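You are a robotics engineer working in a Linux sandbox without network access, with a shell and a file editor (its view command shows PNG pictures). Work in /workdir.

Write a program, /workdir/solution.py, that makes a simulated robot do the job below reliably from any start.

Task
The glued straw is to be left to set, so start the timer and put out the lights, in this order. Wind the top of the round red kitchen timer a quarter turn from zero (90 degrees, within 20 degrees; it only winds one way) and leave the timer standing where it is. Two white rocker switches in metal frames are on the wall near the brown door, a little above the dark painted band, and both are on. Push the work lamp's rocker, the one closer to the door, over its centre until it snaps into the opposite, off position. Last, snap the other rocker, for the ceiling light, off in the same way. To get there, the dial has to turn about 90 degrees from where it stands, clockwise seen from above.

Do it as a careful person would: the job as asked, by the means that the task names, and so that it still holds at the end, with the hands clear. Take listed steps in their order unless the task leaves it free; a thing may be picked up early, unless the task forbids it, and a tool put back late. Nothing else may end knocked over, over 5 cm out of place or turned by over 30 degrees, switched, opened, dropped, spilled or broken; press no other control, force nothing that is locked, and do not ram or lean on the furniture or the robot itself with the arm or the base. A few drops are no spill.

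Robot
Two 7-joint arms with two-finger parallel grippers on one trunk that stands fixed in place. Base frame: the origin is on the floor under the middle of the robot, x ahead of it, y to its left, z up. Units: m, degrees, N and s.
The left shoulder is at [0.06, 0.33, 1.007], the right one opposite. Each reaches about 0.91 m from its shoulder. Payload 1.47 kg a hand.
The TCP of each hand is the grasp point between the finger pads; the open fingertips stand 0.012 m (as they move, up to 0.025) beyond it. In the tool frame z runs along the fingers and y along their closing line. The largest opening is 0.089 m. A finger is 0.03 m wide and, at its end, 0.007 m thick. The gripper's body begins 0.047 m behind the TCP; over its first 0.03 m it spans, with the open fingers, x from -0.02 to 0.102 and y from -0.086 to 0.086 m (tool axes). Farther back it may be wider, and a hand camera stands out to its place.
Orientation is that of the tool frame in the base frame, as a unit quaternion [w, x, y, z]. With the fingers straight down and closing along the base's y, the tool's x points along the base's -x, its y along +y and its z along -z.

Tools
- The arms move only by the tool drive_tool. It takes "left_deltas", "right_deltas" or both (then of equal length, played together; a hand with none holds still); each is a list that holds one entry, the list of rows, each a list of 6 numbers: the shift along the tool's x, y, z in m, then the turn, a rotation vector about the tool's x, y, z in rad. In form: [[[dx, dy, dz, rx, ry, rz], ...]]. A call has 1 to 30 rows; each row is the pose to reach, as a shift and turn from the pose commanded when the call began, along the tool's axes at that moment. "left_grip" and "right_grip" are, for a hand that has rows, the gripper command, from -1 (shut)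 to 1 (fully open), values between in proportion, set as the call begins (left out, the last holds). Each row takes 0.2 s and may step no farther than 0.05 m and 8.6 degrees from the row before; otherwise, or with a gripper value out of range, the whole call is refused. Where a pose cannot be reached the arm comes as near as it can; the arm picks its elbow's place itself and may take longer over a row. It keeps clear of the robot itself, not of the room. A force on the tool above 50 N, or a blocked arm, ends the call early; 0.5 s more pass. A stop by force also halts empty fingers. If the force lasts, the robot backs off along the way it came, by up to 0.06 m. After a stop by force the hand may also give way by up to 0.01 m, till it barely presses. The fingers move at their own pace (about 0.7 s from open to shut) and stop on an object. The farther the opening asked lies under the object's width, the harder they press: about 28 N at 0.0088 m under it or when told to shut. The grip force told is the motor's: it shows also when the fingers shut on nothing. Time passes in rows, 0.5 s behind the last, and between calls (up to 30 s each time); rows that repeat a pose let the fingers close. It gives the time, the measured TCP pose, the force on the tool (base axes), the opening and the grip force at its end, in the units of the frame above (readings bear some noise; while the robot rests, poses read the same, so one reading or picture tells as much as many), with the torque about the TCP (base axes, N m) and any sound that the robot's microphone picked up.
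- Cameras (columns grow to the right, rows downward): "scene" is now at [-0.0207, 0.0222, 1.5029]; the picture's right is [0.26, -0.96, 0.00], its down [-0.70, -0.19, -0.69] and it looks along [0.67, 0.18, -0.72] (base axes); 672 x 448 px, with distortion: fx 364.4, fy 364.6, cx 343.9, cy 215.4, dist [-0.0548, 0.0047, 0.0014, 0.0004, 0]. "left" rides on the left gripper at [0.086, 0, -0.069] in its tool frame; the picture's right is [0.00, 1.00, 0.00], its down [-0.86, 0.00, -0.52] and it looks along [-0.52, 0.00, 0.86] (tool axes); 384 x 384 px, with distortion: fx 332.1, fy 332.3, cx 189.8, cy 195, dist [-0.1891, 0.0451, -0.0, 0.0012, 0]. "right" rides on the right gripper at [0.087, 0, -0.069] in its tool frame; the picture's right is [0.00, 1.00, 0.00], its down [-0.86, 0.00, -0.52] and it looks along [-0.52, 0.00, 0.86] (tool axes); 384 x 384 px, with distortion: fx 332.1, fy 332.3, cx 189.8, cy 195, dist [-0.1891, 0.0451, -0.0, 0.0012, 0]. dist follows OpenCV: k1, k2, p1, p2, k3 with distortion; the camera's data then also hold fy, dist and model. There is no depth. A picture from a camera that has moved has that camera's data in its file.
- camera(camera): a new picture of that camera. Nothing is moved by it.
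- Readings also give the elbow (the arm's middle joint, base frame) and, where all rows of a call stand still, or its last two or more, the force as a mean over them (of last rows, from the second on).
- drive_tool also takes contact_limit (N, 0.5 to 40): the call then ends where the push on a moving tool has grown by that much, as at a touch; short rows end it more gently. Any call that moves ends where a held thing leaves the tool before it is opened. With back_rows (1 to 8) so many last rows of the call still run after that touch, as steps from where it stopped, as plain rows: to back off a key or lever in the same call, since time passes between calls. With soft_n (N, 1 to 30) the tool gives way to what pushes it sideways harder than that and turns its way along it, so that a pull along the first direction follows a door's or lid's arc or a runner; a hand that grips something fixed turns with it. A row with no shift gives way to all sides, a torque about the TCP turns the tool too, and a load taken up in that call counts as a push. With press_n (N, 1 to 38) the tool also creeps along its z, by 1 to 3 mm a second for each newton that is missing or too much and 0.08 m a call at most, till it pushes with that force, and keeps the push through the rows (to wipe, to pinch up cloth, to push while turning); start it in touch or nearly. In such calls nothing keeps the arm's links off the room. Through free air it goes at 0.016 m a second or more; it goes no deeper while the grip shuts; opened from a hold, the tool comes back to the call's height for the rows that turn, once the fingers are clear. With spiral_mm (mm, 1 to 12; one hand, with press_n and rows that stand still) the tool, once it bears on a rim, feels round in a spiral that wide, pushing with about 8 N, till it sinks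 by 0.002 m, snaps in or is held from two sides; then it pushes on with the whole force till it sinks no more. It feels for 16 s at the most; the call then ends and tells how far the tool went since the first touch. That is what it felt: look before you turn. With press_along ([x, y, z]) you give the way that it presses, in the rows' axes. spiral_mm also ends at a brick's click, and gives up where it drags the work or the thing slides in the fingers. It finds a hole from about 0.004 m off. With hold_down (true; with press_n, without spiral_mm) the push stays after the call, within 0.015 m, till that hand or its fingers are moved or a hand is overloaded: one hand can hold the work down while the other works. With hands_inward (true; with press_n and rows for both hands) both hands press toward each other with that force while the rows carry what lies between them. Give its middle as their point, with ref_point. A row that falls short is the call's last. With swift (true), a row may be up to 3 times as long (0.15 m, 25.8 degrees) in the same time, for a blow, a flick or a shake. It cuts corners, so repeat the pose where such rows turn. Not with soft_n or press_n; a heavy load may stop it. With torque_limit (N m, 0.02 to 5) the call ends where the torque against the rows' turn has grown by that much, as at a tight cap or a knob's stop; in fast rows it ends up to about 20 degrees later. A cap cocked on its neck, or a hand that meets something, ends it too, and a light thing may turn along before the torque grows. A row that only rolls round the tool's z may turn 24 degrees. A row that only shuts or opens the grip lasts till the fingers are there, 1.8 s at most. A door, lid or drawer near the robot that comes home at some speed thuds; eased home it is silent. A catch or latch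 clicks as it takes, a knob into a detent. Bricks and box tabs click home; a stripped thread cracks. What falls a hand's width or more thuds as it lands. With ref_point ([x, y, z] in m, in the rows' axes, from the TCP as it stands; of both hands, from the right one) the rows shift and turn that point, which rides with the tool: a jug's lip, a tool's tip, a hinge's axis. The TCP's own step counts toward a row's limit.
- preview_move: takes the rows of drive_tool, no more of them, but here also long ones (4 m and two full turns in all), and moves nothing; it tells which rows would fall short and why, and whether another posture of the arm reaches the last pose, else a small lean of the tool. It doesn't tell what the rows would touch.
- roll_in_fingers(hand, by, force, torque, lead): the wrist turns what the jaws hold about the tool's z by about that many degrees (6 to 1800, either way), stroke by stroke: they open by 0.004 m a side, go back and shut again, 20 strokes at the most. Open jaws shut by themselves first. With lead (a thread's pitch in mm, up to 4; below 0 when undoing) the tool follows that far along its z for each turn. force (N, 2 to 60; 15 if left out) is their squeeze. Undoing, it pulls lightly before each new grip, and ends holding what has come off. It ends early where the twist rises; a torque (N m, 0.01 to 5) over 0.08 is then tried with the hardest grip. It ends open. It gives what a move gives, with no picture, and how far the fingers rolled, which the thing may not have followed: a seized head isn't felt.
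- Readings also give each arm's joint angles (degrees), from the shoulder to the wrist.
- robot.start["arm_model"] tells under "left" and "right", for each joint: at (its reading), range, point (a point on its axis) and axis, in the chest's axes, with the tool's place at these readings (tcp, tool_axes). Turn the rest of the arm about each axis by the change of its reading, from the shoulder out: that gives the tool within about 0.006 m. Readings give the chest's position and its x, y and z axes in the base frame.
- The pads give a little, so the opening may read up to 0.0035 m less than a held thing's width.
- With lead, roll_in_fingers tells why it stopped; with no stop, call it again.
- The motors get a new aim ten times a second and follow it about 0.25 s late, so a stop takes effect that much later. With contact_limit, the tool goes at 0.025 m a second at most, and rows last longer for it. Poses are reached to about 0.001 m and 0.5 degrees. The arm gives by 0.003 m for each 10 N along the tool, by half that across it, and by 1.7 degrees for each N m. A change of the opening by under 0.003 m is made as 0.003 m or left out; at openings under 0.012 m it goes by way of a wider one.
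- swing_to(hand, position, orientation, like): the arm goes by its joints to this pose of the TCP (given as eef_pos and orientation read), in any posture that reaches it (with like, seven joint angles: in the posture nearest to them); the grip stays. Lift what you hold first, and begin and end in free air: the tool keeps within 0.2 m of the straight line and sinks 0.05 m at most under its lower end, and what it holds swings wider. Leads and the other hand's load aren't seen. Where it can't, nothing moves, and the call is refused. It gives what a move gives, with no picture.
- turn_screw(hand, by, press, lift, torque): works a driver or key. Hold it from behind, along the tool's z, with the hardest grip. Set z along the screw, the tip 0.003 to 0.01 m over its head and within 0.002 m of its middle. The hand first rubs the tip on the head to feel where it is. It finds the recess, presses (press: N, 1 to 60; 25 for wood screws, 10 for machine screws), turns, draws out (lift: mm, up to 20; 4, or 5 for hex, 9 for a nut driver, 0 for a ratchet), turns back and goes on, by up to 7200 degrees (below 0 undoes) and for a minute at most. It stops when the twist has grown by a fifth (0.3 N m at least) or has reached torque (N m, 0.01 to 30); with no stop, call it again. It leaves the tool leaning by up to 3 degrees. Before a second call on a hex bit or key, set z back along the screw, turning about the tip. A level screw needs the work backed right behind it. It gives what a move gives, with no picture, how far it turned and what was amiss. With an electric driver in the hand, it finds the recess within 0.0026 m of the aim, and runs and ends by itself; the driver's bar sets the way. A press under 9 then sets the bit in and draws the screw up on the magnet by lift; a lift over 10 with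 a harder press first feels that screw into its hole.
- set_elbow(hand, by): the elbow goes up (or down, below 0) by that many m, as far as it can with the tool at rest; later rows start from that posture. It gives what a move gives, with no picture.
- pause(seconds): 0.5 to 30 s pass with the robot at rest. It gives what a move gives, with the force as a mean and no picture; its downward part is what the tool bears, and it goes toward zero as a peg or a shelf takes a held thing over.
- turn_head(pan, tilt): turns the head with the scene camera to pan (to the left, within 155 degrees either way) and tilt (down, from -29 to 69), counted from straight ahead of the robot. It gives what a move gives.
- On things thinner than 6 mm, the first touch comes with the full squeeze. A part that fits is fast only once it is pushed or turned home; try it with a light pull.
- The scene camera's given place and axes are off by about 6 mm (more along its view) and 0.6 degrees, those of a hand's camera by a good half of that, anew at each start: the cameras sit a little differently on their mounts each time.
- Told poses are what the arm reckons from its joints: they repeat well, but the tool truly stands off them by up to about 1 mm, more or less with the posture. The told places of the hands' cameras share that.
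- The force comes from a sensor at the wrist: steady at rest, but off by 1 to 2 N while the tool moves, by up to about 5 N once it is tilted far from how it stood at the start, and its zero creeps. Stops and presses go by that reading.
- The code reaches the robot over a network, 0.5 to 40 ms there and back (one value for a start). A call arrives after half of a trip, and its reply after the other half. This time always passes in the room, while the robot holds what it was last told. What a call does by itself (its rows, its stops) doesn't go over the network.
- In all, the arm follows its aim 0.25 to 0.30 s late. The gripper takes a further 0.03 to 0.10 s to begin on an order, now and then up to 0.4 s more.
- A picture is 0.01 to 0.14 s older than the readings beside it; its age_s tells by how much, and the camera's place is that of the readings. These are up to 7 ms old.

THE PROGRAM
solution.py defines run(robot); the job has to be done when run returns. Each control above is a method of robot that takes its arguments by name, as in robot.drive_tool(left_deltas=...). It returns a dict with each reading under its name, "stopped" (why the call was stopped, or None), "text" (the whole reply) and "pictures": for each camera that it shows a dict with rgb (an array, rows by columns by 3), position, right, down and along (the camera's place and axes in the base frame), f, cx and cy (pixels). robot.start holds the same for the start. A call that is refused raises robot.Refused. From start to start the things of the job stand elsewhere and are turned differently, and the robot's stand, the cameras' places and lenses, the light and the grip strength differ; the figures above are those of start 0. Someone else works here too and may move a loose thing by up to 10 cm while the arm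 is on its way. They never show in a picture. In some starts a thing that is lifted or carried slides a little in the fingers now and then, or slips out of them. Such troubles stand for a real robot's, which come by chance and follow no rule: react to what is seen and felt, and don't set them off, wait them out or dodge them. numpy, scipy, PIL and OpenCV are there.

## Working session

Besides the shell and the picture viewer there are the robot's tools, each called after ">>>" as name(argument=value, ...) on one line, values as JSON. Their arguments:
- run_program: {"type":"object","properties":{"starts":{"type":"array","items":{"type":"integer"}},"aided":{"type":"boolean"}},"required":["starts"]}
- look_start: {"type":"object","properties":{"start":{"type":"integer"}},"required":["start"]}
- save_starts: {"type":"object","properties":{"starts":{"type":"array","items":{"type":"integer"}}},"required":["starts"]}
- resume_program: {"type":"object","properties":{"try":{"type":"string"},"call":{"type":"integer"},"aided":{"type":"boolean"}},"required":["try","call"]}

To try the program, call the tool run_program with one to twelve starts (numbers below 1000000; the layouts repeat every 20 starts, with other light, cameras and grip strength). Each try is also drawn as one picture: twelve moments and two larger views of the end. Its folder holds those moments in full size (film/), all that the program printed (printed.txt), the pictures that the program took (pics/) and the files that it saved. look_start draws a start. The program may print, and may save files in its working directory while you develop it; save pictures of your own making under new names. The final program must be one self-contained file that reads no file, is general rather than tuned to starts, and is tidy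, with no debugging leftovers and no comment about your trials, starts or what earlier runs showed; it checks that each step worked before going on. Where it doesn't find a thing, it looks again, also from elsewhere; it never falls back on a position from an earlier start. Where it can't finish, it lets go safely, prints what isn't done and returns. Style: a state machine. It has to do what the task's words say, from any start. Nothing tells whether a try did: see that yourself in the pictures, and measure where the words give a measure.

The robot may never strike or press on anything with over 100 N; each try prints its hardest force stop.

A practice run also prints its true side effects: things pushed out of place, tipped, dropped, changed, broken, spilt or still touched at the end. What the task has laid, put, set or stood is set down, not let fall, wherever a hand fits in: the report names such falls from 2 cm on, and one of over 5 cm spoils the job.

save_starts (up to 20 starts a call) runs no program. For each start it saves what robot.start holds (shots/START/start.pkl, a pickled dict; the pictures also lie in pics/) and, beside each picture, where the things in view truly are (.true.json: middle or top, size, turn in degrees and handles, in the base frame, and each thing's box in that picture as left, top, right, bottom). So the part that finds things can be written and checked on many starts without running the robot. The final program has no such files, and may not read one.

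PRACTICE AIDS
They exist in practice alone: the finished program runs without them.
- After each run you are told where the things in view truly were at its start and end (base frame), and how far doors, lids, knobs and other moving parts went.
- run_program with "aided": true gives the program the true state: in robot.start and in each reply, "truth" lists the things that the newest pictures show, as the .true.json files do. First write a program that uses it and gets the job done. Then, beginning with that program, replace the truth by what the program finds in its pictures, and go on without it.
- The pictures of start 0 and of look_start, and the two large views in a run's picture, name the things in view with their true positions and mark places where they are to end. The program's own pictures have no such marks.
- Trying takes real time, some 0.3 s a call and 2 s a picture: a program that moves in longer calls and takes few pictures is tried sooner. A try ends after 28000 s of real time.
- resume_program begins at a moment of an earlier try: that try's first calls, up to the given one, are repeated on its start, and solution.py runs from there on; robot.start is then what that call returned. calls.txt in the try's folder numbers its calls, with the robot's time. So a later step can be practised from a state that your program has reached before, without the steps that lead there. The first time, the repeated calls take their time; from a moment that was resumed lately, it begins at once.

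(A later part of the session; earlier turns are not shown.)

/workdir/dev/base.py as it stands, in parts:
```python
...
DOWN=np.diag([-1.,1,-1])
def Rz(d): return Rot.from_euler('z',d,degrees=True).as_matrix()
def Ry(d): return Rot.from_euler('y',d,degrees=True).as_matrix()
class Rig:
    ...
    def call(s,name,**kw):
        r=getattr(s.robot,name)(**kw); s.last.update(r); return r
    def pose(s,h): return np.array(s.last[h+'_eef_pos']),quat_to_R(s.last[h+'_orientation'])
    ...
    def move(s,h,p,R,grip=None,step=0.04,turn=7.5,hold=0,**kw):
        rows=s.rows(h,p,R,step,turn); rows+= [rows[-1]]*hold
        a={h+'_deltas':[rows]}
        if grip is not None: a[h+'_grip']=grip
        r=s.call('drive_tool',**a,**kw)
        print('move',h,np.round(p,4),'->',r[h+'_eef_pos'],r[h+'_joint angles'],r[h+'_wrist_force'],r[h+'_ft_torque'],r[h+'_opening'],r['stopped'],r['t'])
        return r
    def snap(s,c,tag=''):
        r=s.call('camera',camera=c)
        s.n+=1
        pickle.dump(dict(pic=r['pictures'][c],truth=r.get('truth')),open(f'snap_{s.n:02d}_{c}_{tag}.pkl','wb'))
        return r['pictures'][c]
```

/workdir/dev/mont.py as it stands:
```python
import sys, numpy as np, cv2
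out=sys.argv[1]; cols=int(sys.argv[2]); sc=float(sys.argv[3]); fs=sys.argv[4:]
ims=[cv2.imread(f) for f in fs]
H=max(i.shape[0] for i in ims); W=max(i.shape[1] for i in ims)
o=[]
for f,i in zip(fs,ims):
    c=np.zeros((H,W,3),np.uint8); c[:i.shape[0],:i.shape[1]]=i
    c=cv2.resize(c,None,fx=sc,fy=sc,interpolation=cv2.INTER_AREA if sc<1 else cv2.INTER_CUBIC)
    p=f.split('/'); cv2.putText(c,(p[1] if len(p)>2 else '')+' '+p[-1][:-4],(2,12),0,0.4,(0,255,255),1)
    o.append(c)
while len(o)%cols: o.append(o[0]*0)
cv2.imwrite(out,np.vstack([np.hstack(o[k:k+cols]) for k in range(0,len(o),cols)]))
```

View /workdir/dev/z.png

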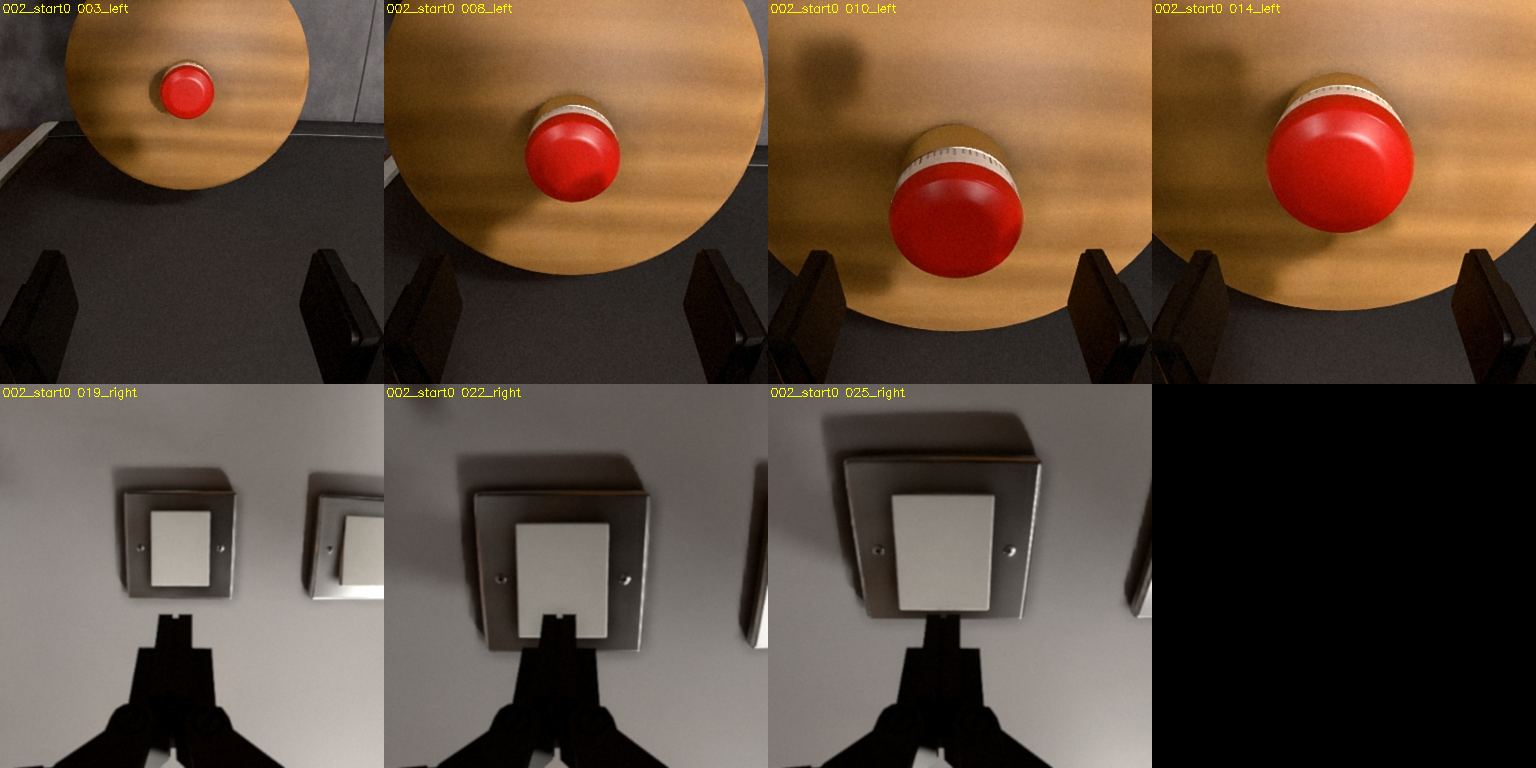

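```bash
cd /workdir; cat dev/base.py > solution.py; cat >> solution.py <<'EOF'
def extra(r):
    known=('t:','left_','right_','chest','head')
    print('   ',[l for l in r['text'].split('\n') if not l.startswith(known)], [(t['name'][:5],t.get('now',t.get('yaw')),t['centre']) for t in r['truth']], r['left_finger_force'])
def run(robot):
    g=Rig(robot)
    T={t['name']:t for t in robot.start['truth']}
    d=np.array(T['dial']['centre'])
    r=g.move('right',[0.32,-0.36,1.15],DOWN)
    r=g.move('left',d+[0,0,0.30],DOWN)
    for a in [0,60,120,180,240,300]:
        R=Rz(a)@DOWN
        r=g.move('left',d+[0,0,0.045]+R[:,0]*0.03,R); g.snap('left'); extra(r)
    g.move('left',d+[0,0,0.05],Rz(170)@DOWN)
    R=Rz(60)@DOWN
    g.move('left',d+[0,0,0.05],R)
    extra(g.move('left',d+[0,0,0.010],R,step=0.01,contact_limit=5)); g.snap('left')
    extra(g.move('left',d+[0,0,0.010],R,grip=-1,hold=4)); g.snap('left')
    extra(g.call('pause',seconds=1))
    for k in range(3):
        rows=[[0,0,0,0,0,0]]*5+[[0,0,0,0,0,np.radians(5*i)] for i in range(1,7)]
        r=g.call('drive_tool',left_deltas=[rows],press_n=12); print(r['left_eef_pos'],r['left_wrist_force'],r['left_ft_torque']); extra(r); g.snap('left')
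    p,R=g.pose('left')
    extra(g.move('left',p,R,grip=1,hold=3))
    extra(g.move('left',p+[0,0,0.05],R)); g.snap('left')
    extra(g.call('pause',seconds=5))
    extra(g.move('left',[0.36,0.3,1.0],DOWN))
    s=np.array(T['work lamp switch rocker']['centre'])
    F=Ry(-80)@DOWN
    g.move('right',s+[-0.15,0,0.02],F,grip=-1); g.snap('right'); g.snap('scene')
    g.move('right',s+[-0.05,0,0.01],F); g.snap('right')
    extra(g.move('right',s+[-0.0,0,0.01],F,step=0.002,contact_limit=1.5)); g.snap('right')
    for k in range(8):
        r=g.call('drive_tool',right_deltas=[[[0,0,0.001,0,0,0]]*3]); print(r['right_eef_pos'],r['right_wrist_force']); extra(r)
        if abs(r['right_wrist_force'][0])>12: break
    extra(g.move('right',s+[-0.05,0,0.01],F)); g.snap('right')
    g.move('right',s+[-0.15,0,0.02],F,grip=-1); g.snap('right'); g.snap('scene')
    s=np.array(T['ceiling light switch rocker']['centre'])
    g.move('right',s+[-0.15,0,0.02],F,grip=-1); g.snap('right'); g.snap('scene')
    g.move('right',s+[-0.05,0,0.01],F); g.snap('right')
    extra(g.move('right',s+[-0.0,0,0.01],F,step=0.002,contact_limit=8)); g.snap('right')
    g.move('right',s+[-0.05,0,0.01],F); g.snap('right')
    g.move('right',s+[-0.15,0,0.02],F,grip=-1); g.snap('right'); g.snap('scene')
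    extra(g.call('pause',seconds=30))
EOF
```

```text
(no output)
```

>>> run_program(starts=[0], aided=true)

```text
start 0: the program ran to its end; ended at 108 s after 62 calls; force stops 0; side effects: none; picture: runs/003_start0/film.png
truly, at the start (base frame, m): dial middle [0.44, 0.067, 0.511], turned to 0.0 degrees (shut 0.0, open 355.0); work lamp switch rocker middle [0.636, -0.05, 1.143], turned to 7.0 degrees (shut -7.0, open 7.0); ceiling light switch rocker middle [0.636, 0.1, 1.143], turned to 7.0 degrees (shut -7.0, open 7.0)
truly, at the end (base frame, m): dial middle [0.441, 0.066, 0.511], turned to 83.0 degrees (shut 0.0, open 355.0); work lamp switch rocker middle [0.636, -0.05, 1.143], turned to -7.0 degrees (shut -7.0, open 7.0); ceiling light switch rocker middle [0.636, 0.1, 1.143], turned to -7.0 degrees (shut -7.0, open 7.0)
truly, parts that move: dial turns from 0 (shut) to 355 (open) degrees: 0 at the start, 0 to 89.8 on the way, 83 at the end; work lamp switch rocker turns from -7 (shut) to 7 (open) degrees: 7 at the start, -7 to 7 on the way, -7 at the end; ceiling light switch rocker turns from -7 (shut) to 7 (open) degrees: 7 at the start, -7 to 7 on the way, -7 at the end
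[0.636, -0.05, 1.143]), ('ceili', 7.0, [0.636, 0.1, 1.143])] 0.1
[0.6102, -0.0501, 1.153] [-11.3, -4.4, 0.1]
    ["right joints allow a turn about the tool's z of: [230.0, -110.0]"] [('dial', 87.4, [0.441, 0.066, 0.511]), ('work ', -7.0, [0.636, -0.05, 1.143]), ('ceili', 7.0, [0.636, 0.1, 1.143])] 0.0
[0.6103, -0.0501, 1.153] [-13.8, -5.6, 0.9]
    ["right joints allow a turn about the tool's z of: [230.0, -110.0]"] [('dial', 87.3, [0.441, 0.066, 0.511]), ('work ', -7.0, [0.636, -0.05, 1.143]), ('ceili', 7.0, [0.636, 0.1, 1.143])] 0.0
move right [ 0.586 -0.05   1.153] -> [0.5916, -0.0503, 1.1528] [-13.9, -9.2, 46.1, 120.4, -104.0, 30.8, -60.5] [-0.3, -0.1, -0.2] [0.0, -0.04, 0.04] 0.0 None 65.7
    ["right joints allow a turn about the tool's z of: [230.0, -110.0]"] [('dial', 87.2, [0.441, 0.066, 0.511]), ('work ', -7.0, [0.636, -0.05, 1.143]), ('ceili', 7.0, [0.636, 0.1, 1.143])] 0.0
move right [ 0.486 -0.05   1.163] -> [0.4846, -0.0502, 1.1627] [-4.6, -32.3, 40.2, 135.7, -86.2, 24.5, -66.3] [0.0, -0.1, 0.0] [0.01, 0.0, 0.06] 0.0 None 67.0
move right [0.486 0.1   1.163] -> [0.4859, 0.1005, 1.1627] [-13.3, 6.7, 79.4, 112.1, -96.0, 66.6, -68.9] [0.0, -0.6, 0.1] [0.01, 0.01, 0.11] 0.0 None 69.1
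move right [0.586 0.1   1.153] -> [0.5842, 0.102, 1.1534] [-3.2, 25.2, 68.2, 101.0, -110.8, 69.4, -73.5] [-1.0, 0.0, 0.3] [0.02, -0.01, 0.06] 0.0 None 70.3
move right [0.636 0.1   1.153] -> [0.6106, 0.0988, 1.1535] [-1.9, 27.9, 65.5, 97.6, -112.9, 67.9, -74.8] [-0.5, -0.7, 0.0] [0.01, -0.01, 0.1] 0.0 stopped in row 16 (right hand): the force on the tool changed by as much as was asked; the commanded pose now lies on the row's line, as far along as the tool got 74.0
    ["right joints allow a turn about the tool's z of: [290.0, -100.0]", 'heard: click', "stopped in row 16 (right hand): the force on the tool changed by as much as was asked; the commanded pose now lies on the row's line, as far along as the tool got"] [('dial', 86.4, [0.441, 0.066, 0.511]), ('work ', -7.0, [0.636, -0.05, 1.143]), ('ceili', -7.0, [0.636, 0.1, 1.143])] 0.0
move right [0.586 0.1   1.153] -> [0.588, 0.0993, 1.1524] [-3.0, 24.5, 66.9, 101.0, -110.4, 68.3, -72.7] [-0.1, 0.1, -0.3] [0.0, -0.04, 0.03] 0.0 None 75.6
move right [0.486 0.1   1.163] -> [0.4867, 0.0983, 1.1628] [-13.3, 5.4, 78.5, 112.5, -95.5, 65.3, -68.7] [0.0, -0.5, -0.1] [0.01, -0.01, 0.1] 0.0 None 77.5
    [] [('dial', 83.0, [0.441, 0.066, 0.511]), ('work ', -7.0, [0.636, -0.05, 1.143]), ('ceili', -7.0, [0.636, 0.1, 1.143])] 0.0
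```

```bash
cd /workdir; sed -e "s/('ceili'[^)]*)//; s/('oak s'[^)]*)//; s/joints allow a turn about the tool's z of//" runs/003_start0/printed.txt | cut -c1-420 | head -64; P=runs/003_start0/pics; python3 dev/mont.py dev/z.png 4 1 $(ls $P/*_left.png | tail -n +2)
```

```text
move right [ 0.32 -0.36  1.15] -> [0.3198, -0.36, 1.1492] [37.0, -44.6, -23.5, 119.1, -16.3, 102.5, -163.6] [0.0, 0.4, 0.0] [-0.04, 0.0, -0.01] 0.0889 None 2.1
move left [0.44  0.067 0.811] -> [0.44, 0.0674, 0.8116] [51.7, 13.2, -17.1, 129.5, 6.3, 38.2, -149.9] [0.5, -0.4, 0.2] [0.06, 0.06, 0.0] 0.0889 None 4.9
move left [0.41  0.067 0.556] -> [0.4096, 0.0659, 0.5552] [40.5, 53.5, -1.1, 123.2, 13.7, 3.5, -153.8] [-0.1, 0.3, -0.3] [-0.03, -0.01, 0.01] 0.0889 None 7.0
    ["left : [80.0, -360.0]"] [('dial', 0.0, [0.44, 0.067, 0.511]), ('work ', 7.0, [0.636, -0.05, 1.143]), , ('kitch', 90.0, [0.44, 0.067, 0.48]), ] 0.1
move left [0.425 0.041 0.556] -> [0.4255, 0.0405, 0.5556] [51.2, 56.1, -7.7, 115.5, 38.6, 10.6, -111.1] [0.1, 0.2, -0.4] [-0.02, 0.02, 0.0] 0.0889 None 9.3
    ["left : [140.0, -310.0]"] [('dial', 0.0, [0.44, 0.067, 0.511]), ('work ', 7.0, [0.636, -0.05, 1.143]), , ('kitch', 90.0, [0.44, 0.067, 0.48]), ] 0.0
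move left [0.455 0.041 0.556] -> [0.455, 0.0409, 0.5568] [60.2, 60.5, -19.2, 108.4, 53.9, 20.9, -61.7] [0.4, -0.3, 0.4] [0.05, 0.08, 0.0] 0.0889 None 11.4
    ["left : [190.0, -240.0]"] [('dial', 0.0, [0.44, 0.067, 0.511]), ('work ', 7.0, [0.636, -0.05, 1.143]), , ('kitch', 90.0, [0.44, 0.067, 0.48]), ] 0.0
move left [0.47  0.067 0.556] -> [0.4695, 0.0673, 0.5563] [65.1, 63.9, -27.6, 107.6, 67.0, 26.8, -12.4] [0.0, -0.2, -0.1] [0.04, 0.0, 0.01] 0.0889 None 13.8
    ["left : [250.0, -190.0]"] [('dial', 0.0, [0.44, 0.067, 0.511]), ('work ', 7.0, [0.636, -0.05, 1.143]), , ('kitch', 90.0, [0.44, 0.067, 0.48]), ] 0.2
move left [0.455 0.093 0.556] -> [0.4556, 0.0933, 0.5557] [69.8, 64.9, -32.4, 111.7, 76.8, 29.8, 39.6] [0.1, -0.4, -0.3] [0.07, 0.01, 0.01] 0.0889 None 16.1
    ["left : [310.0, -130.0]"] [('dial', 0.0, [0.44, 0.067, 0.511]), ('work ', 7.0, [0.636, -0.05, 1.143]), , ('kitch', 90.0, [0.44, 0.067, 0.48]), ] 0.1
move left [0.425 0.093 0.556] -> [0.4248, 0.0926, 0.5561] [75.7, 64.5, -33.9, 116.2, 83.9, 30.3, 96.6] [0.0, -0.5, 0.0] [0.08, 0.0, 0.01] 0.0889 None 18.5
    ["left : [360.0, -70.0]"] [('dial', 0.0, [0.44, 0.067, 0.511]), ('work ', 7.0, [0.636, -0.05, 1.143]), , ('kitch', 90.0, [0.44, 0.067, 0.48]), ] 0.0
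move left [0.44  0.067 0.561] -> [0.4398, 0.0668, 0.5608] [68.0, 61.1, -26.5, 112.8, 69.5, 24.5, -23.0] [0.1, -0.9, 0.1] [0.12, -0.02, 0.01] 0.0889 None 22.7
move left [0.44  0.067 0.561] -> [0.4404, 0.0671, 0.5607] [51.1, 55.6, -10.7, 115.9, 44.1, 12.6, -118.6] [0.0, 0.0, -0.4] [0.01, 0.01, 0.01] 0.0889 None 26.3
move left [0.44  0.067 0.521] -> [0.4397, 0.0672, 0.5212] [48.1, 62.3, -7.3, 111.2, 45.6, 9.3, -120.5] [0.1, 0.2, -0.2] [-0.02, 0.01, 0.0] 0.0889 None 28.5
    ["left : [140.0, -310.0]"] [('dial', 0.0, [0.44, 0.067, 0.511]), ('work ', 7.0, [0.636, -0.05, 1.143]), , ('kitch', 90.0, [0.44, 0.067, 0.48]), ] 0.0
move left [0.44  0.067 0.521] -> [0.4403, 0.0673, 0.5213] [48.5, 62.4, -7.8, 111.0, 45.3, 9.8, -119.9] [0.1, -0.6, -0.3] [0.11, 0.03, 0.0] 0.0616 None 30.1
    ["left : [140.0, -310.0]"] [('dial', 0.8, [0.44, 0.067, 0.511]), ('work ', 7.0, [0.636, -0.05, 1.143]), , ('kitch', 91.0, [0.44, 0.067, 0.48]), ] 27.6
    [] [('dial', 0.8, [0.44, 0.067, 0.511]), ('work ', 7.0, [0.636, -0.05, 1.143]), , ('kitch', 91.0, [0.44, 0.067, 0.48]), ] 27.4
[0.4414, 0.0666, 0.5214] [-2.2, 2.1, 9.9] [0.08, 0.11, 0.02]
    ["left : [110.0, -340.0]"] [('dial', 30.1, [0.44, 0.066, 0.511]), ('work ', 7.0, [0.636, -0.05, 1.143]), , ('kitch', 90.0, [0.44, 0.066, 0.48]), ] 27.7
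[0.4416, 0.0662, 0.5213] [-2.7, 2.0, 11.5] [0.06, 0.12, 0.02]
    ["left : [80.0, -360.0]"] [('dial', 59.7, [0.441, 0.066, 0.511]), ('work ', 7.0, [0.636, -0.05, 1.143]), , ('kitch', 90.0, [0.441, 0.066, 0.48]), ] 27.8
[0.4414, 0.0659, 0.5212] [-2.2, 2.0, 11.5] [0.1, 0.13, 0.03]
    ["left : [50.0, -360.0]"] [('dial', 89.8, [0.441, 0.066, 0.511]), ('work ', 7.0, [0.636, -0.05, 1.143]), , ('kitch', 90.0, [0.441, 0.066, 0.48]), ] 28.2
move left [0.4414 0.0659 0.5212] -> [0.4413, 0.066, 0.5213] [34.7, 61.1, 0.0, 114.2, -0.4, 4.7, -174.7] [-0.4, -0.4, 0.0] [0.07, -0.06, 0.01] 0.0889 None 42.0
    ["left : [50.0, -360.0]"] [('dial', 89.6, [0.441, 0.066, 0.511]), ('work ', 7.0, [0.636, -0.05, 1.143]), , ('kitch', 90.0, [0.441, 0.066, 0.48]), ] 0.1
move left [0.4414 0.0659 0.5712] -> [0.4411, 0.0667, 0.5662] [31.3, 52.9, 1.7, 119.5, -10.8, 7.6, -166.7] [-0.4, -0.4, -0.3] [0.06, -0.05, 0.01] 0.0889 None 43.0
    ["left : [50.0, -360.0]"] [('dial', 89.5, [0.441, 0.066, 0.511]), ('work ', 7.0, [0.636, -0.05, 1.143]), , ('kitch', 90.0, [0.441, 0.066, 0.48]), ] 0.1
    [] [('dial', 88.9, [0.441, 0.066, 0.511]), ('work ', 7.0, [0.636, -0.05, 1.143]), , ('kitch', 90.0, [0.441, 0.066, 0.48]), ] 0.1
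move left [0.36 0.3  1.  ] -> [0.3603, 0.3003, 1.0003] [13.0, -35.0, -6.1, 142.5, -3.4, 72.3, -171.0] [-0.2, -0.6, -0.3] [0.11, 0.02, 0.01] 0.0889 None 51.7
    ["left : [80.0, -360.0]"] [('dial', 88.6, [0.441, 0.066, 0.511]), ('work ', 7.0, [0.636, -0.05, 1.143]), ] 0.1
move right [ 0.486 -0.05   1.163] -> [0.4848, -0.049, 1.162] [-4.9, -32.3, 40.5, 135.6, -86.3, 24.5, -66.5] [0.0, -0.7, -0.1] [0.02, -0.01, 0.12] 0.0 None 54.4
move right [ 0.586 -0.05   1.153] -> [0.5859, -0.0508, 1.1532] [-14.1, -10.7, 46.1, 121.4, -104.4, 30.0, -59.1] [0.3, -0.8, 0.0] [0.01, 0.0, 0.11] 0.0 None 55.8
move right [ 0.636 -0.05   1.153] -> [0.6102, -0.0504, 1.1528] [-14.5, -5.0, 46.7, 117.6, -107.2, 32.2, -59.9] [-0.3, -0.5, 0.2] [0.01, 0.06, 0.08] 0.0 stopped in row 15 (right hand): the force on the tool changed by as much as was asked; the commanded pose now lies on the row's line, as far along as the tool got 59.2
    ["right : [230.0, -110.0]", 'heard: click', "stopped in row 15 (right hand): the force on the tool changed by as much as was asked; the commanded pose now lies on the row's line, as far along as the tool got"] [('dial', 87.9, [0.441, 0.066, 0.511]), ('work ', -7.0, [0.636, -0.05, 1.143]), ] 0.1
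[0.6102, -0.0503, 1.1529] [-2.9, -1.4, 0.3]
    ["right : [230.0, -110.0]"] [('dial', 87.7, [0.441, 0.066, 0.511]), ('work ', -7.0, [0.636, -0.05, 1.143]), ] 0.1
[0.6103, -0.0503, 1.1529] [-5.6, -2.6, 0.2]
    ["right : [230.0, -110.0]"] [('dial', 87.6, [0.441, 0.066, 0.511]), ('work ', -7.0, [0.636, -0.05, 1.143]), ] 0.0
[0.6103, -0.0503, 1.1529] [-8.2, -3.0, 0.2]
    ["right : [230.0, -110.0]"] [('dial', 87.5, [0.441, 0.066, 0.511]), ('work ', -7.0, [0.636, -0.05, 1.143]), ] 0.1
[0.6102, -0.0501, 1.153] [-11.3, -4.4, 0.1]
    ["right : [230.0, -110.0]"] [('dial', 87.4, [0.441, 0.066, 0.511]), ('work ', -7.0, [0.636, -0.05, 1.143]), ] 0.0
[0.6103, -0.0501, 1.153] [-13.8, -5.6, 0.9]
    ["right : [230.0, -110.0]"] [('dial', 87.3, [0.441, 0.066, 0.511]), ('work ', -7.0, [0.636, -0.05, 1.143]), ] 0.0
move right [ 0.586 -0.05   1.153] -> [0.5916, -0.0503, 1.1528] [-13.9, -9.2, 46.1, 120.4, -104.0, 30.8, -60.5] [-0.3, -0.1, -0.2] [0.0, -0.04, 0.04] 0.0 None 65.7
    ["right : [230.0, -110.0]"] [('dial', 87.2, [0.441, 0.066, 0.511]), ('work ', -7.0, [0.636, -0.05, 1.143]), ] 0.0
move right [ 0.486 -0.05   1.163] -> [0.4846, -0.0502, 1.1627] [-4.6, -32.3, 40.2, 135.7, -86.2, 24.5, -66.3] [0.0, -0.1, 0.0] [0.01, 0.0, 0.06] 0.0 None 67.0
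move right [0.486 0.1   1.163] -> [0.4859, 0.1005, 1.1627] [-13.3, 6.7, 79.4, 112.1, -96.0, 66.6, -68.9] [0.0, -0.6, 0.1] [0.01, 0.01, 0.11] 0.0 None 69.1
move right [0.586 0.1   1.153] -> [0.5842, 0.102, 1.1534] [-3.2, 25.2, 68.2, 101.0, -110.8, 69.4, -73.5] [-1.0, 0.0, 0.3] [0.02, -0.01, 0.06] 0.0 None 70.3
move right [0.636 0.1   1.153] -> [0.6106, 0.0988, 1.1535] [-1.9, 27.9, 65.5, 97.6, -112.9, 67.9, -74.8] [-0.5, -0.7, 0.0] [0.01, -0.01, 0.1] 0.0 stopped in row 16 (right hand): the force on the tool changed by as much as was asked; the commanded pose now lies on the row's line, as far along as the tool got 74.0
    ["right : [290.0, -100.0]", 'heard: click', "stopped in row 16 (right hand): the force on the tool changed by as much as was asked; the commanded pose now lies on the row's line, as far along as the tool got"] [('dial', 86.4, [0.441, 0.066, 0.511]), ('work ', -7.0, [0.636, -0.05, 1.143]), ] 0.0
move right [0.586 0.1   1.153] -> [0.588, 0.0993, 1.1524] [-3.0, 24.5, 66.9, 101.0, -110.4, 68.3, -72.7] [-0.1, 0.1, -0.3] [0.0, -0.04, 0.03] 0.0 None 75.6
move right [0.486 0.1   1.163] -> [0.4867, 0.0983, 1.1628] [-13.3, 5.4, 78.5, 112.5, -95.5, 65.3, -68.7] [0.0, -0.5, -0.1] [0.01, -0.01, 0.1] 0.0 None 77.5
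    [] [('dial', 83.0, [0.441, 0.066, 0.511]), ('work ', -7.0, [0.636, -0.05, 1.143]), ] 0.0
```

View /workdir/dev/z.png

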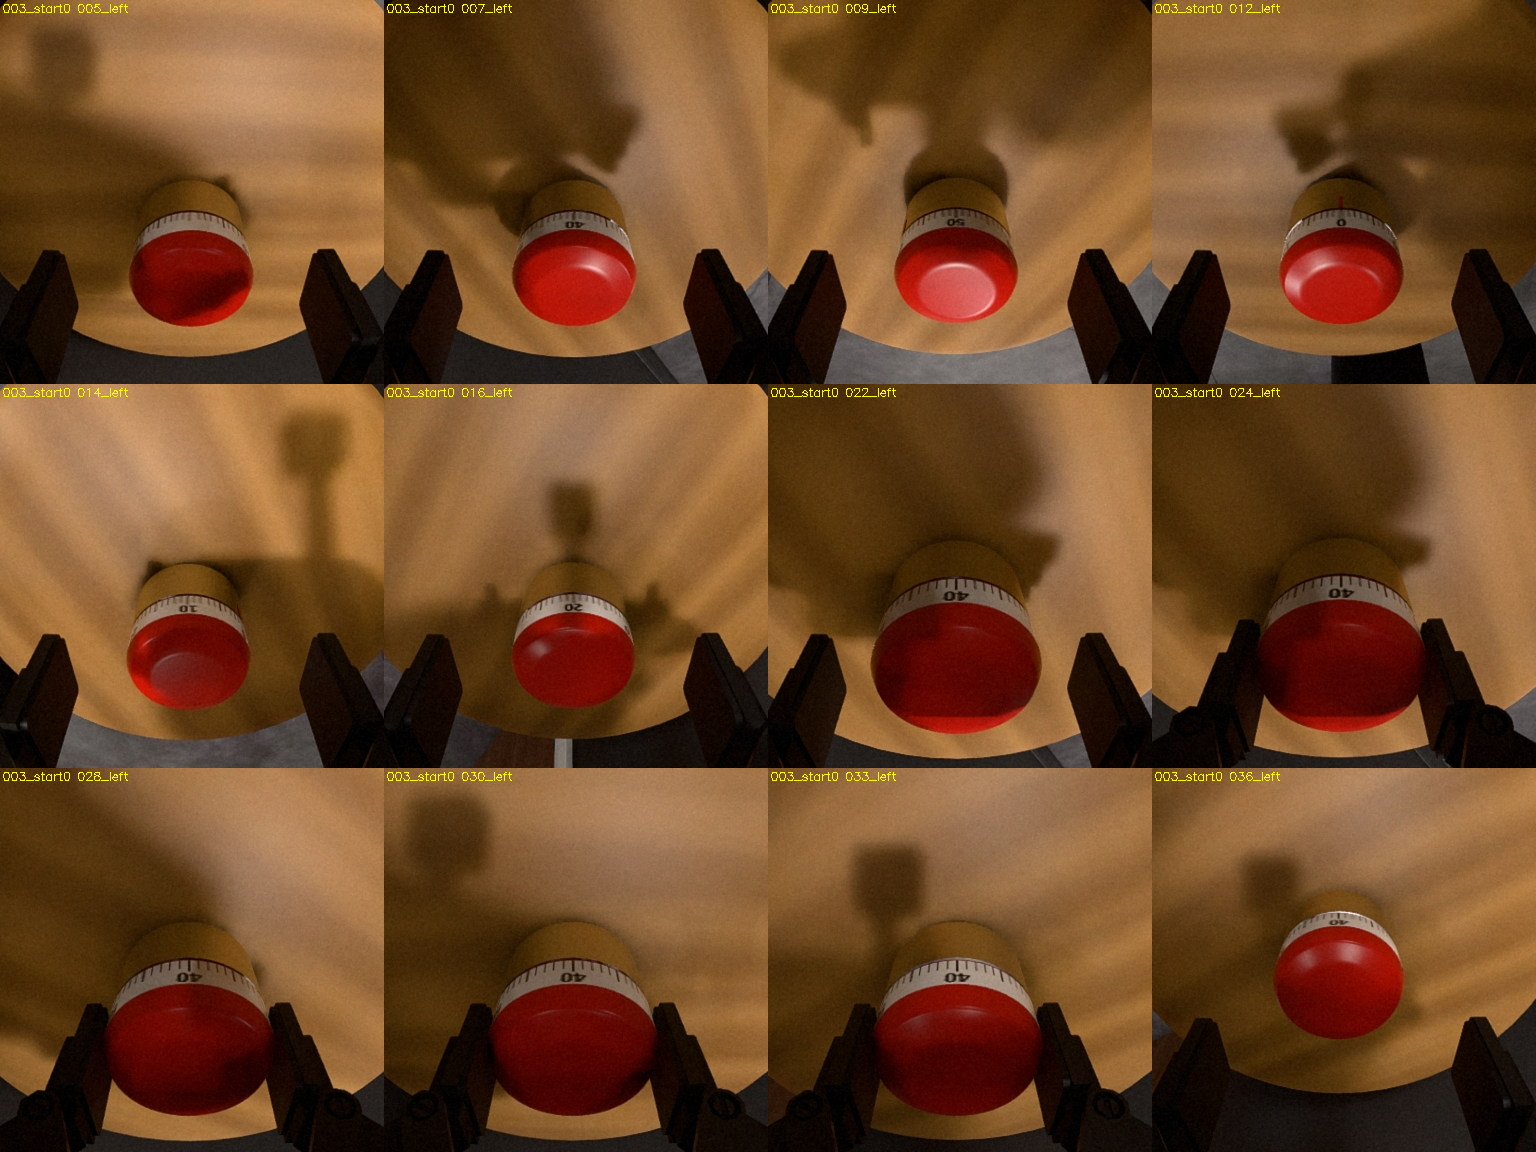

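```bash
cd /workdir; P=runs/003_start0/pics; ls $P | grep png | tr '\n' ' '; python3 dev/mont.py dev/z.png 4 0.85 $(ls $P/*_right.png | tail -n +2); python3 dev/mont.py dev/z2.png 2 0.9 $(ls $P/*_scene.png | tail -n +2)
```

```text
000_left.png 000_right.png 000_scene.png 005_left.png 007_left.png 009_left.png 012_left.png 014_left.png 016_left.png 022_left.png 024_left.png 028_left.png 030_left.png 033_left.png 036_left.png 042_right.png 043_scene.png 045_right.png 047_right.png 056_right.png 058_right.png 059_scene.png 061_right.png 062_scene.png 064_right.png 066_right.png 069_right.png 071_right.png 072_scene.png 
```

View /workdir/dev/z.png

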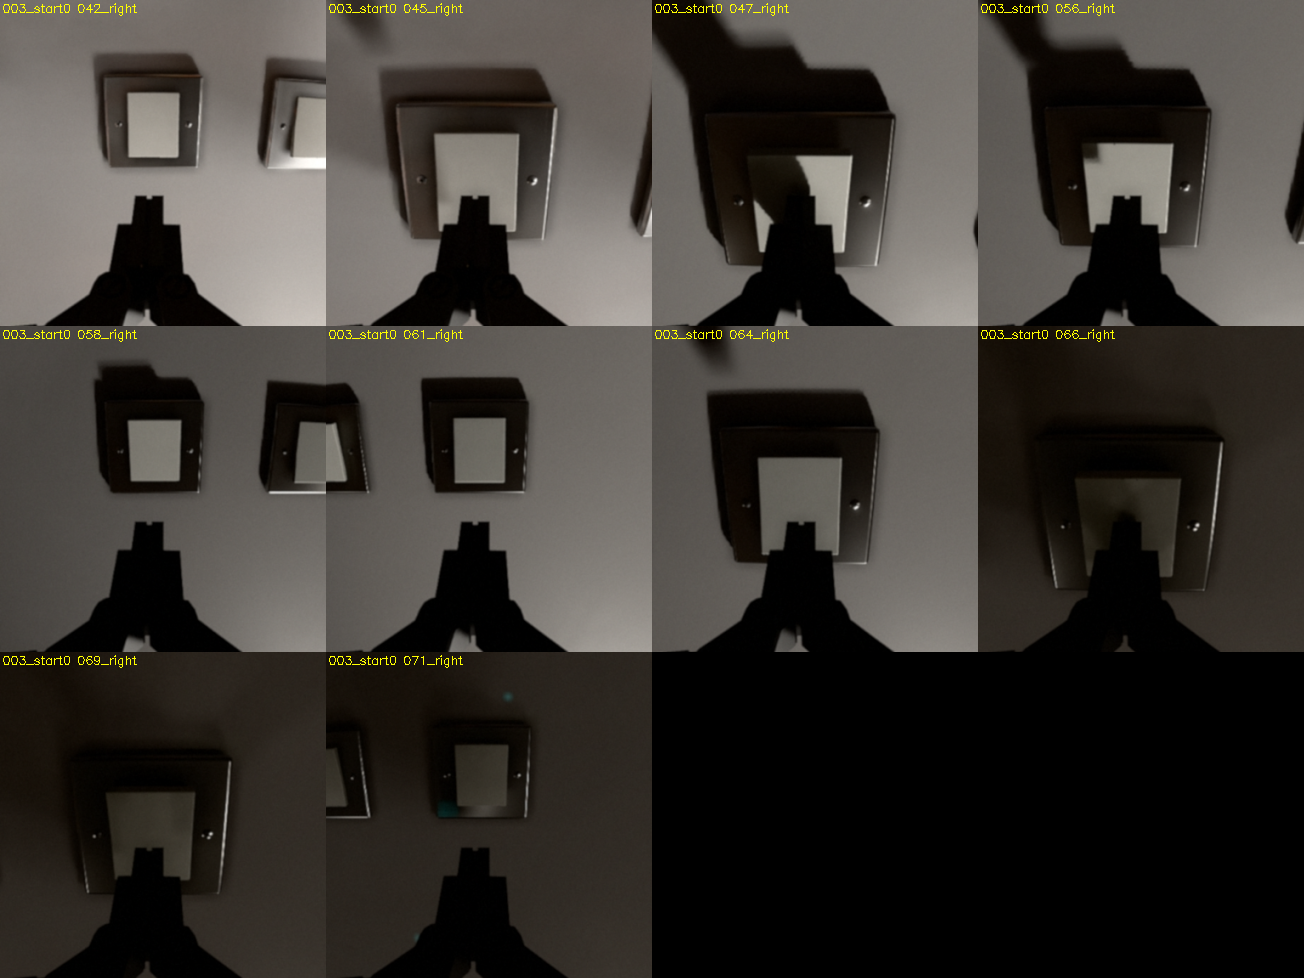

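```bash
cd /workdir; cat > dev/util.py <<'EOF'
import json, numpy as np, cv2, glob
def load(f):
    d=json.load(open(f[:-4]+'.json'))
    d={k:(np.array(v) if isinstance(v,list) else v) for k,v in d.items()}
    d['rgb']=cv2.imread(f)[:,:,::-1].copy(); return d
class View:
    def __init__(s,p):
        s.rgb=np.asarray(p['rgb']); s.origin=np.array(p['position'],float)
        s.axes=np.array([p['right'],p['down'],p['along']],float)
        s.K=np.array([[p['f'],0,p['cx']],[0,p.get('fy',p['f']),p['cy']],[0,0,1.]]); s.dist=np.array(p.get('dist',[0]*5),float)
    def flat(s,px): return cv2.undistortPoints(np.asarray(px,float).reshape(-1,1,2),s.K,s.dist).reshape(-1,2)
    def project(s,P):
        c=(np.asarray(P).reshape(-1,3)-s.origin)@s.axes.T
        return cv2.projectPoints(c,np.zeros(3),np.zeros(3),s.K,s.dist)[0].reshape(np.shape(P)[:-1]+(2,))
EOF
cat > dev/cal.py <<'EOF'
import sys; sys.path.insert(0,'dev')
from util import *
from scipy.optimize import least_squares
fs=[f'runs/002_start0/pics/{n}_left.png' for n in ['003','008','010','014']]+[f'runs/003_start0/pics/{n}_left.png' for n in ['005','007','009','012','014','016','022']]
V=[View(load(f)) for f in fs]
A=np.radians(np.arange(0,360,10)); D=np.c_[np.cos(A),np.sin(A)]
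S=[]
for v in V:
    im=cv2.GaussianBlur(v.rgb.astype(np.float32),(0,0),0.8); r,g,b=im.transpose(2,0,1)
    red=(r-g-np.maximum(g-b,0))/(r+10)
    m=(red>0.35).astype(np.uint8)
    c=max(cv2.findContours(m,cv2.RETR_EXTERNAL,cv2.CHAIN_APPROX_NONE)[0],key=cv2.contourArea)[:,0]
    S.append((v.flat(c)@D.T).max(0))
a=np.radians(np.arange(0,360,5))
def res(x,each=False):
    R,z0,z1,r2,z2=x[:5]; e=x[5:8]; w=x[8:10]
    P=np.vstack([np.c_[r*np.cos(a),r*np.sin(a),0*a+z] for r,z in[(R,z0),(R,z1),(r2,z2)]])+[0.44+x[10],0.067+x[11],0]
    out=[]
    for v,s in zip(V,S):
        c=(P-v.origin)@v.axes.T-e
        out.append((((c[:,:2]/c[:,2:]+w)@D.T).max(0)-s)*332)
    if each: return out
    return np.r_[np.concatenate(out),e/0.003,w/0.005]
o=least_squares(res,[0.031,0.509,0.519,0.02,0.527,0,0,0,0,0,0,0],x_scale=0.001)
print(np.round(o.x,4),[round(float(r.std()),2) for r in res(o.x,True)])
# unwrap
outs=[]
for v in V[4:]:
    v.origin=v.origin+o.x[5:8]@v.axes
    c=np.array([0.44+o.x[10],0.067+o.x[11]])
    az0=np.arctan2(*(v.origin[:2]-c)[::-1])
    az,z=np.meshgrid(az0+np.radians(np.arange(-70,70,0.4)),np.arange(0.525,0.46,-0.00025))
    P=np.stack([c[0]+0.0312*np.cos(az),c[1]+0.0312*np.sin(az),z],-1)
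    px=(v.project(P)+o.x[8:10]*332).astype(np.float32)
    outs.append(cv2.remap(v.rgb,px[...,0],px[...,1],cv2.INTER_CUBIC))
outs.append(outs[0]*0)
cv2.imwrite('dev/z.png',np.clip(np.vstack([np.hstack(outs[:4]),np.hstack(outs[4:])])[:,:,::-1]*1.5,0,255))
# rocker size
for f,y,ang in [('runs/002_start0/pics/019_right.png',-0.05,7),('runs/002_start0/pics/025_right.png',-0.05,7),('runs/003_start0/pics/058_right.png',-0.05,-7),('runs/003_start0/pics/061_right.png',0.1,7)]:
    v=View(load(f)); g=cv2.GaussianBlur(v.rgb.mean(2).astype(np.float32),(0,0),0.7)
    u=v.project(np.array([0.634,y,1.143])).astype(int)
    n,l=cv2.connectedComponents((g>0.72*g[u[1],u[0]]).astype(np.uint8))
    c=cv2.findContours((l==l[u[1],u[0]]).astype(np.uint8),0,1)[0][0][:,0]
    r=np.c_[v.flat(c),np.ones(len(c))]@v.axes
    t=np.radians(ang); n=np.array([np.cos(t),0,np.sin(t)])
    P=v.origin+r*(((np.array([0.6336,y,1.143])-v.origin)@n)/(r@n))[:,None]
    print(P.min(0).round(4),P.max(0).round(4),np.ptp(P,axis=0).round(4))
EOF
python3 dev/cal.py
```

```text
[ 3.060e-02  5.031e-01  5.044e-01  2.810e-02  5.112e-01 -5.000e-04
 -4.900e-03 -5.000e-04 -7.500e-03 -2.000e-03  2.000e-04  2.000e-04] [0.37, 0.6, 0.8, 0.71, 0.8, 0.78, 0.32, 0.38, 0.59, 0.44, 0.95]
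[ 0.6304 -0.0764  1.1158] [ 0.6369 -0.0345  1.1689] [0.0065 0.042  0.0531]
[ 0.6305 -0.0767  1.1159] [ 0.6369 -0.0351  1.168 ] [0.0064 0.0416 0.0522]
[ 0.6304 -0.077   1.1172] [ 0.6369 -0.0349  1.1697] [0.0064 0.0421 0.0525]
[0.6304 0.0732 1.1159] [0.6369 0.1152 1.1691] [0.0065 0.042  0.0532][ WARN:0@0.646] global loadsave.cpp:1063 imwrite_ Unsupported depth image for selected encoder is fallbacked to CV_8U.
```

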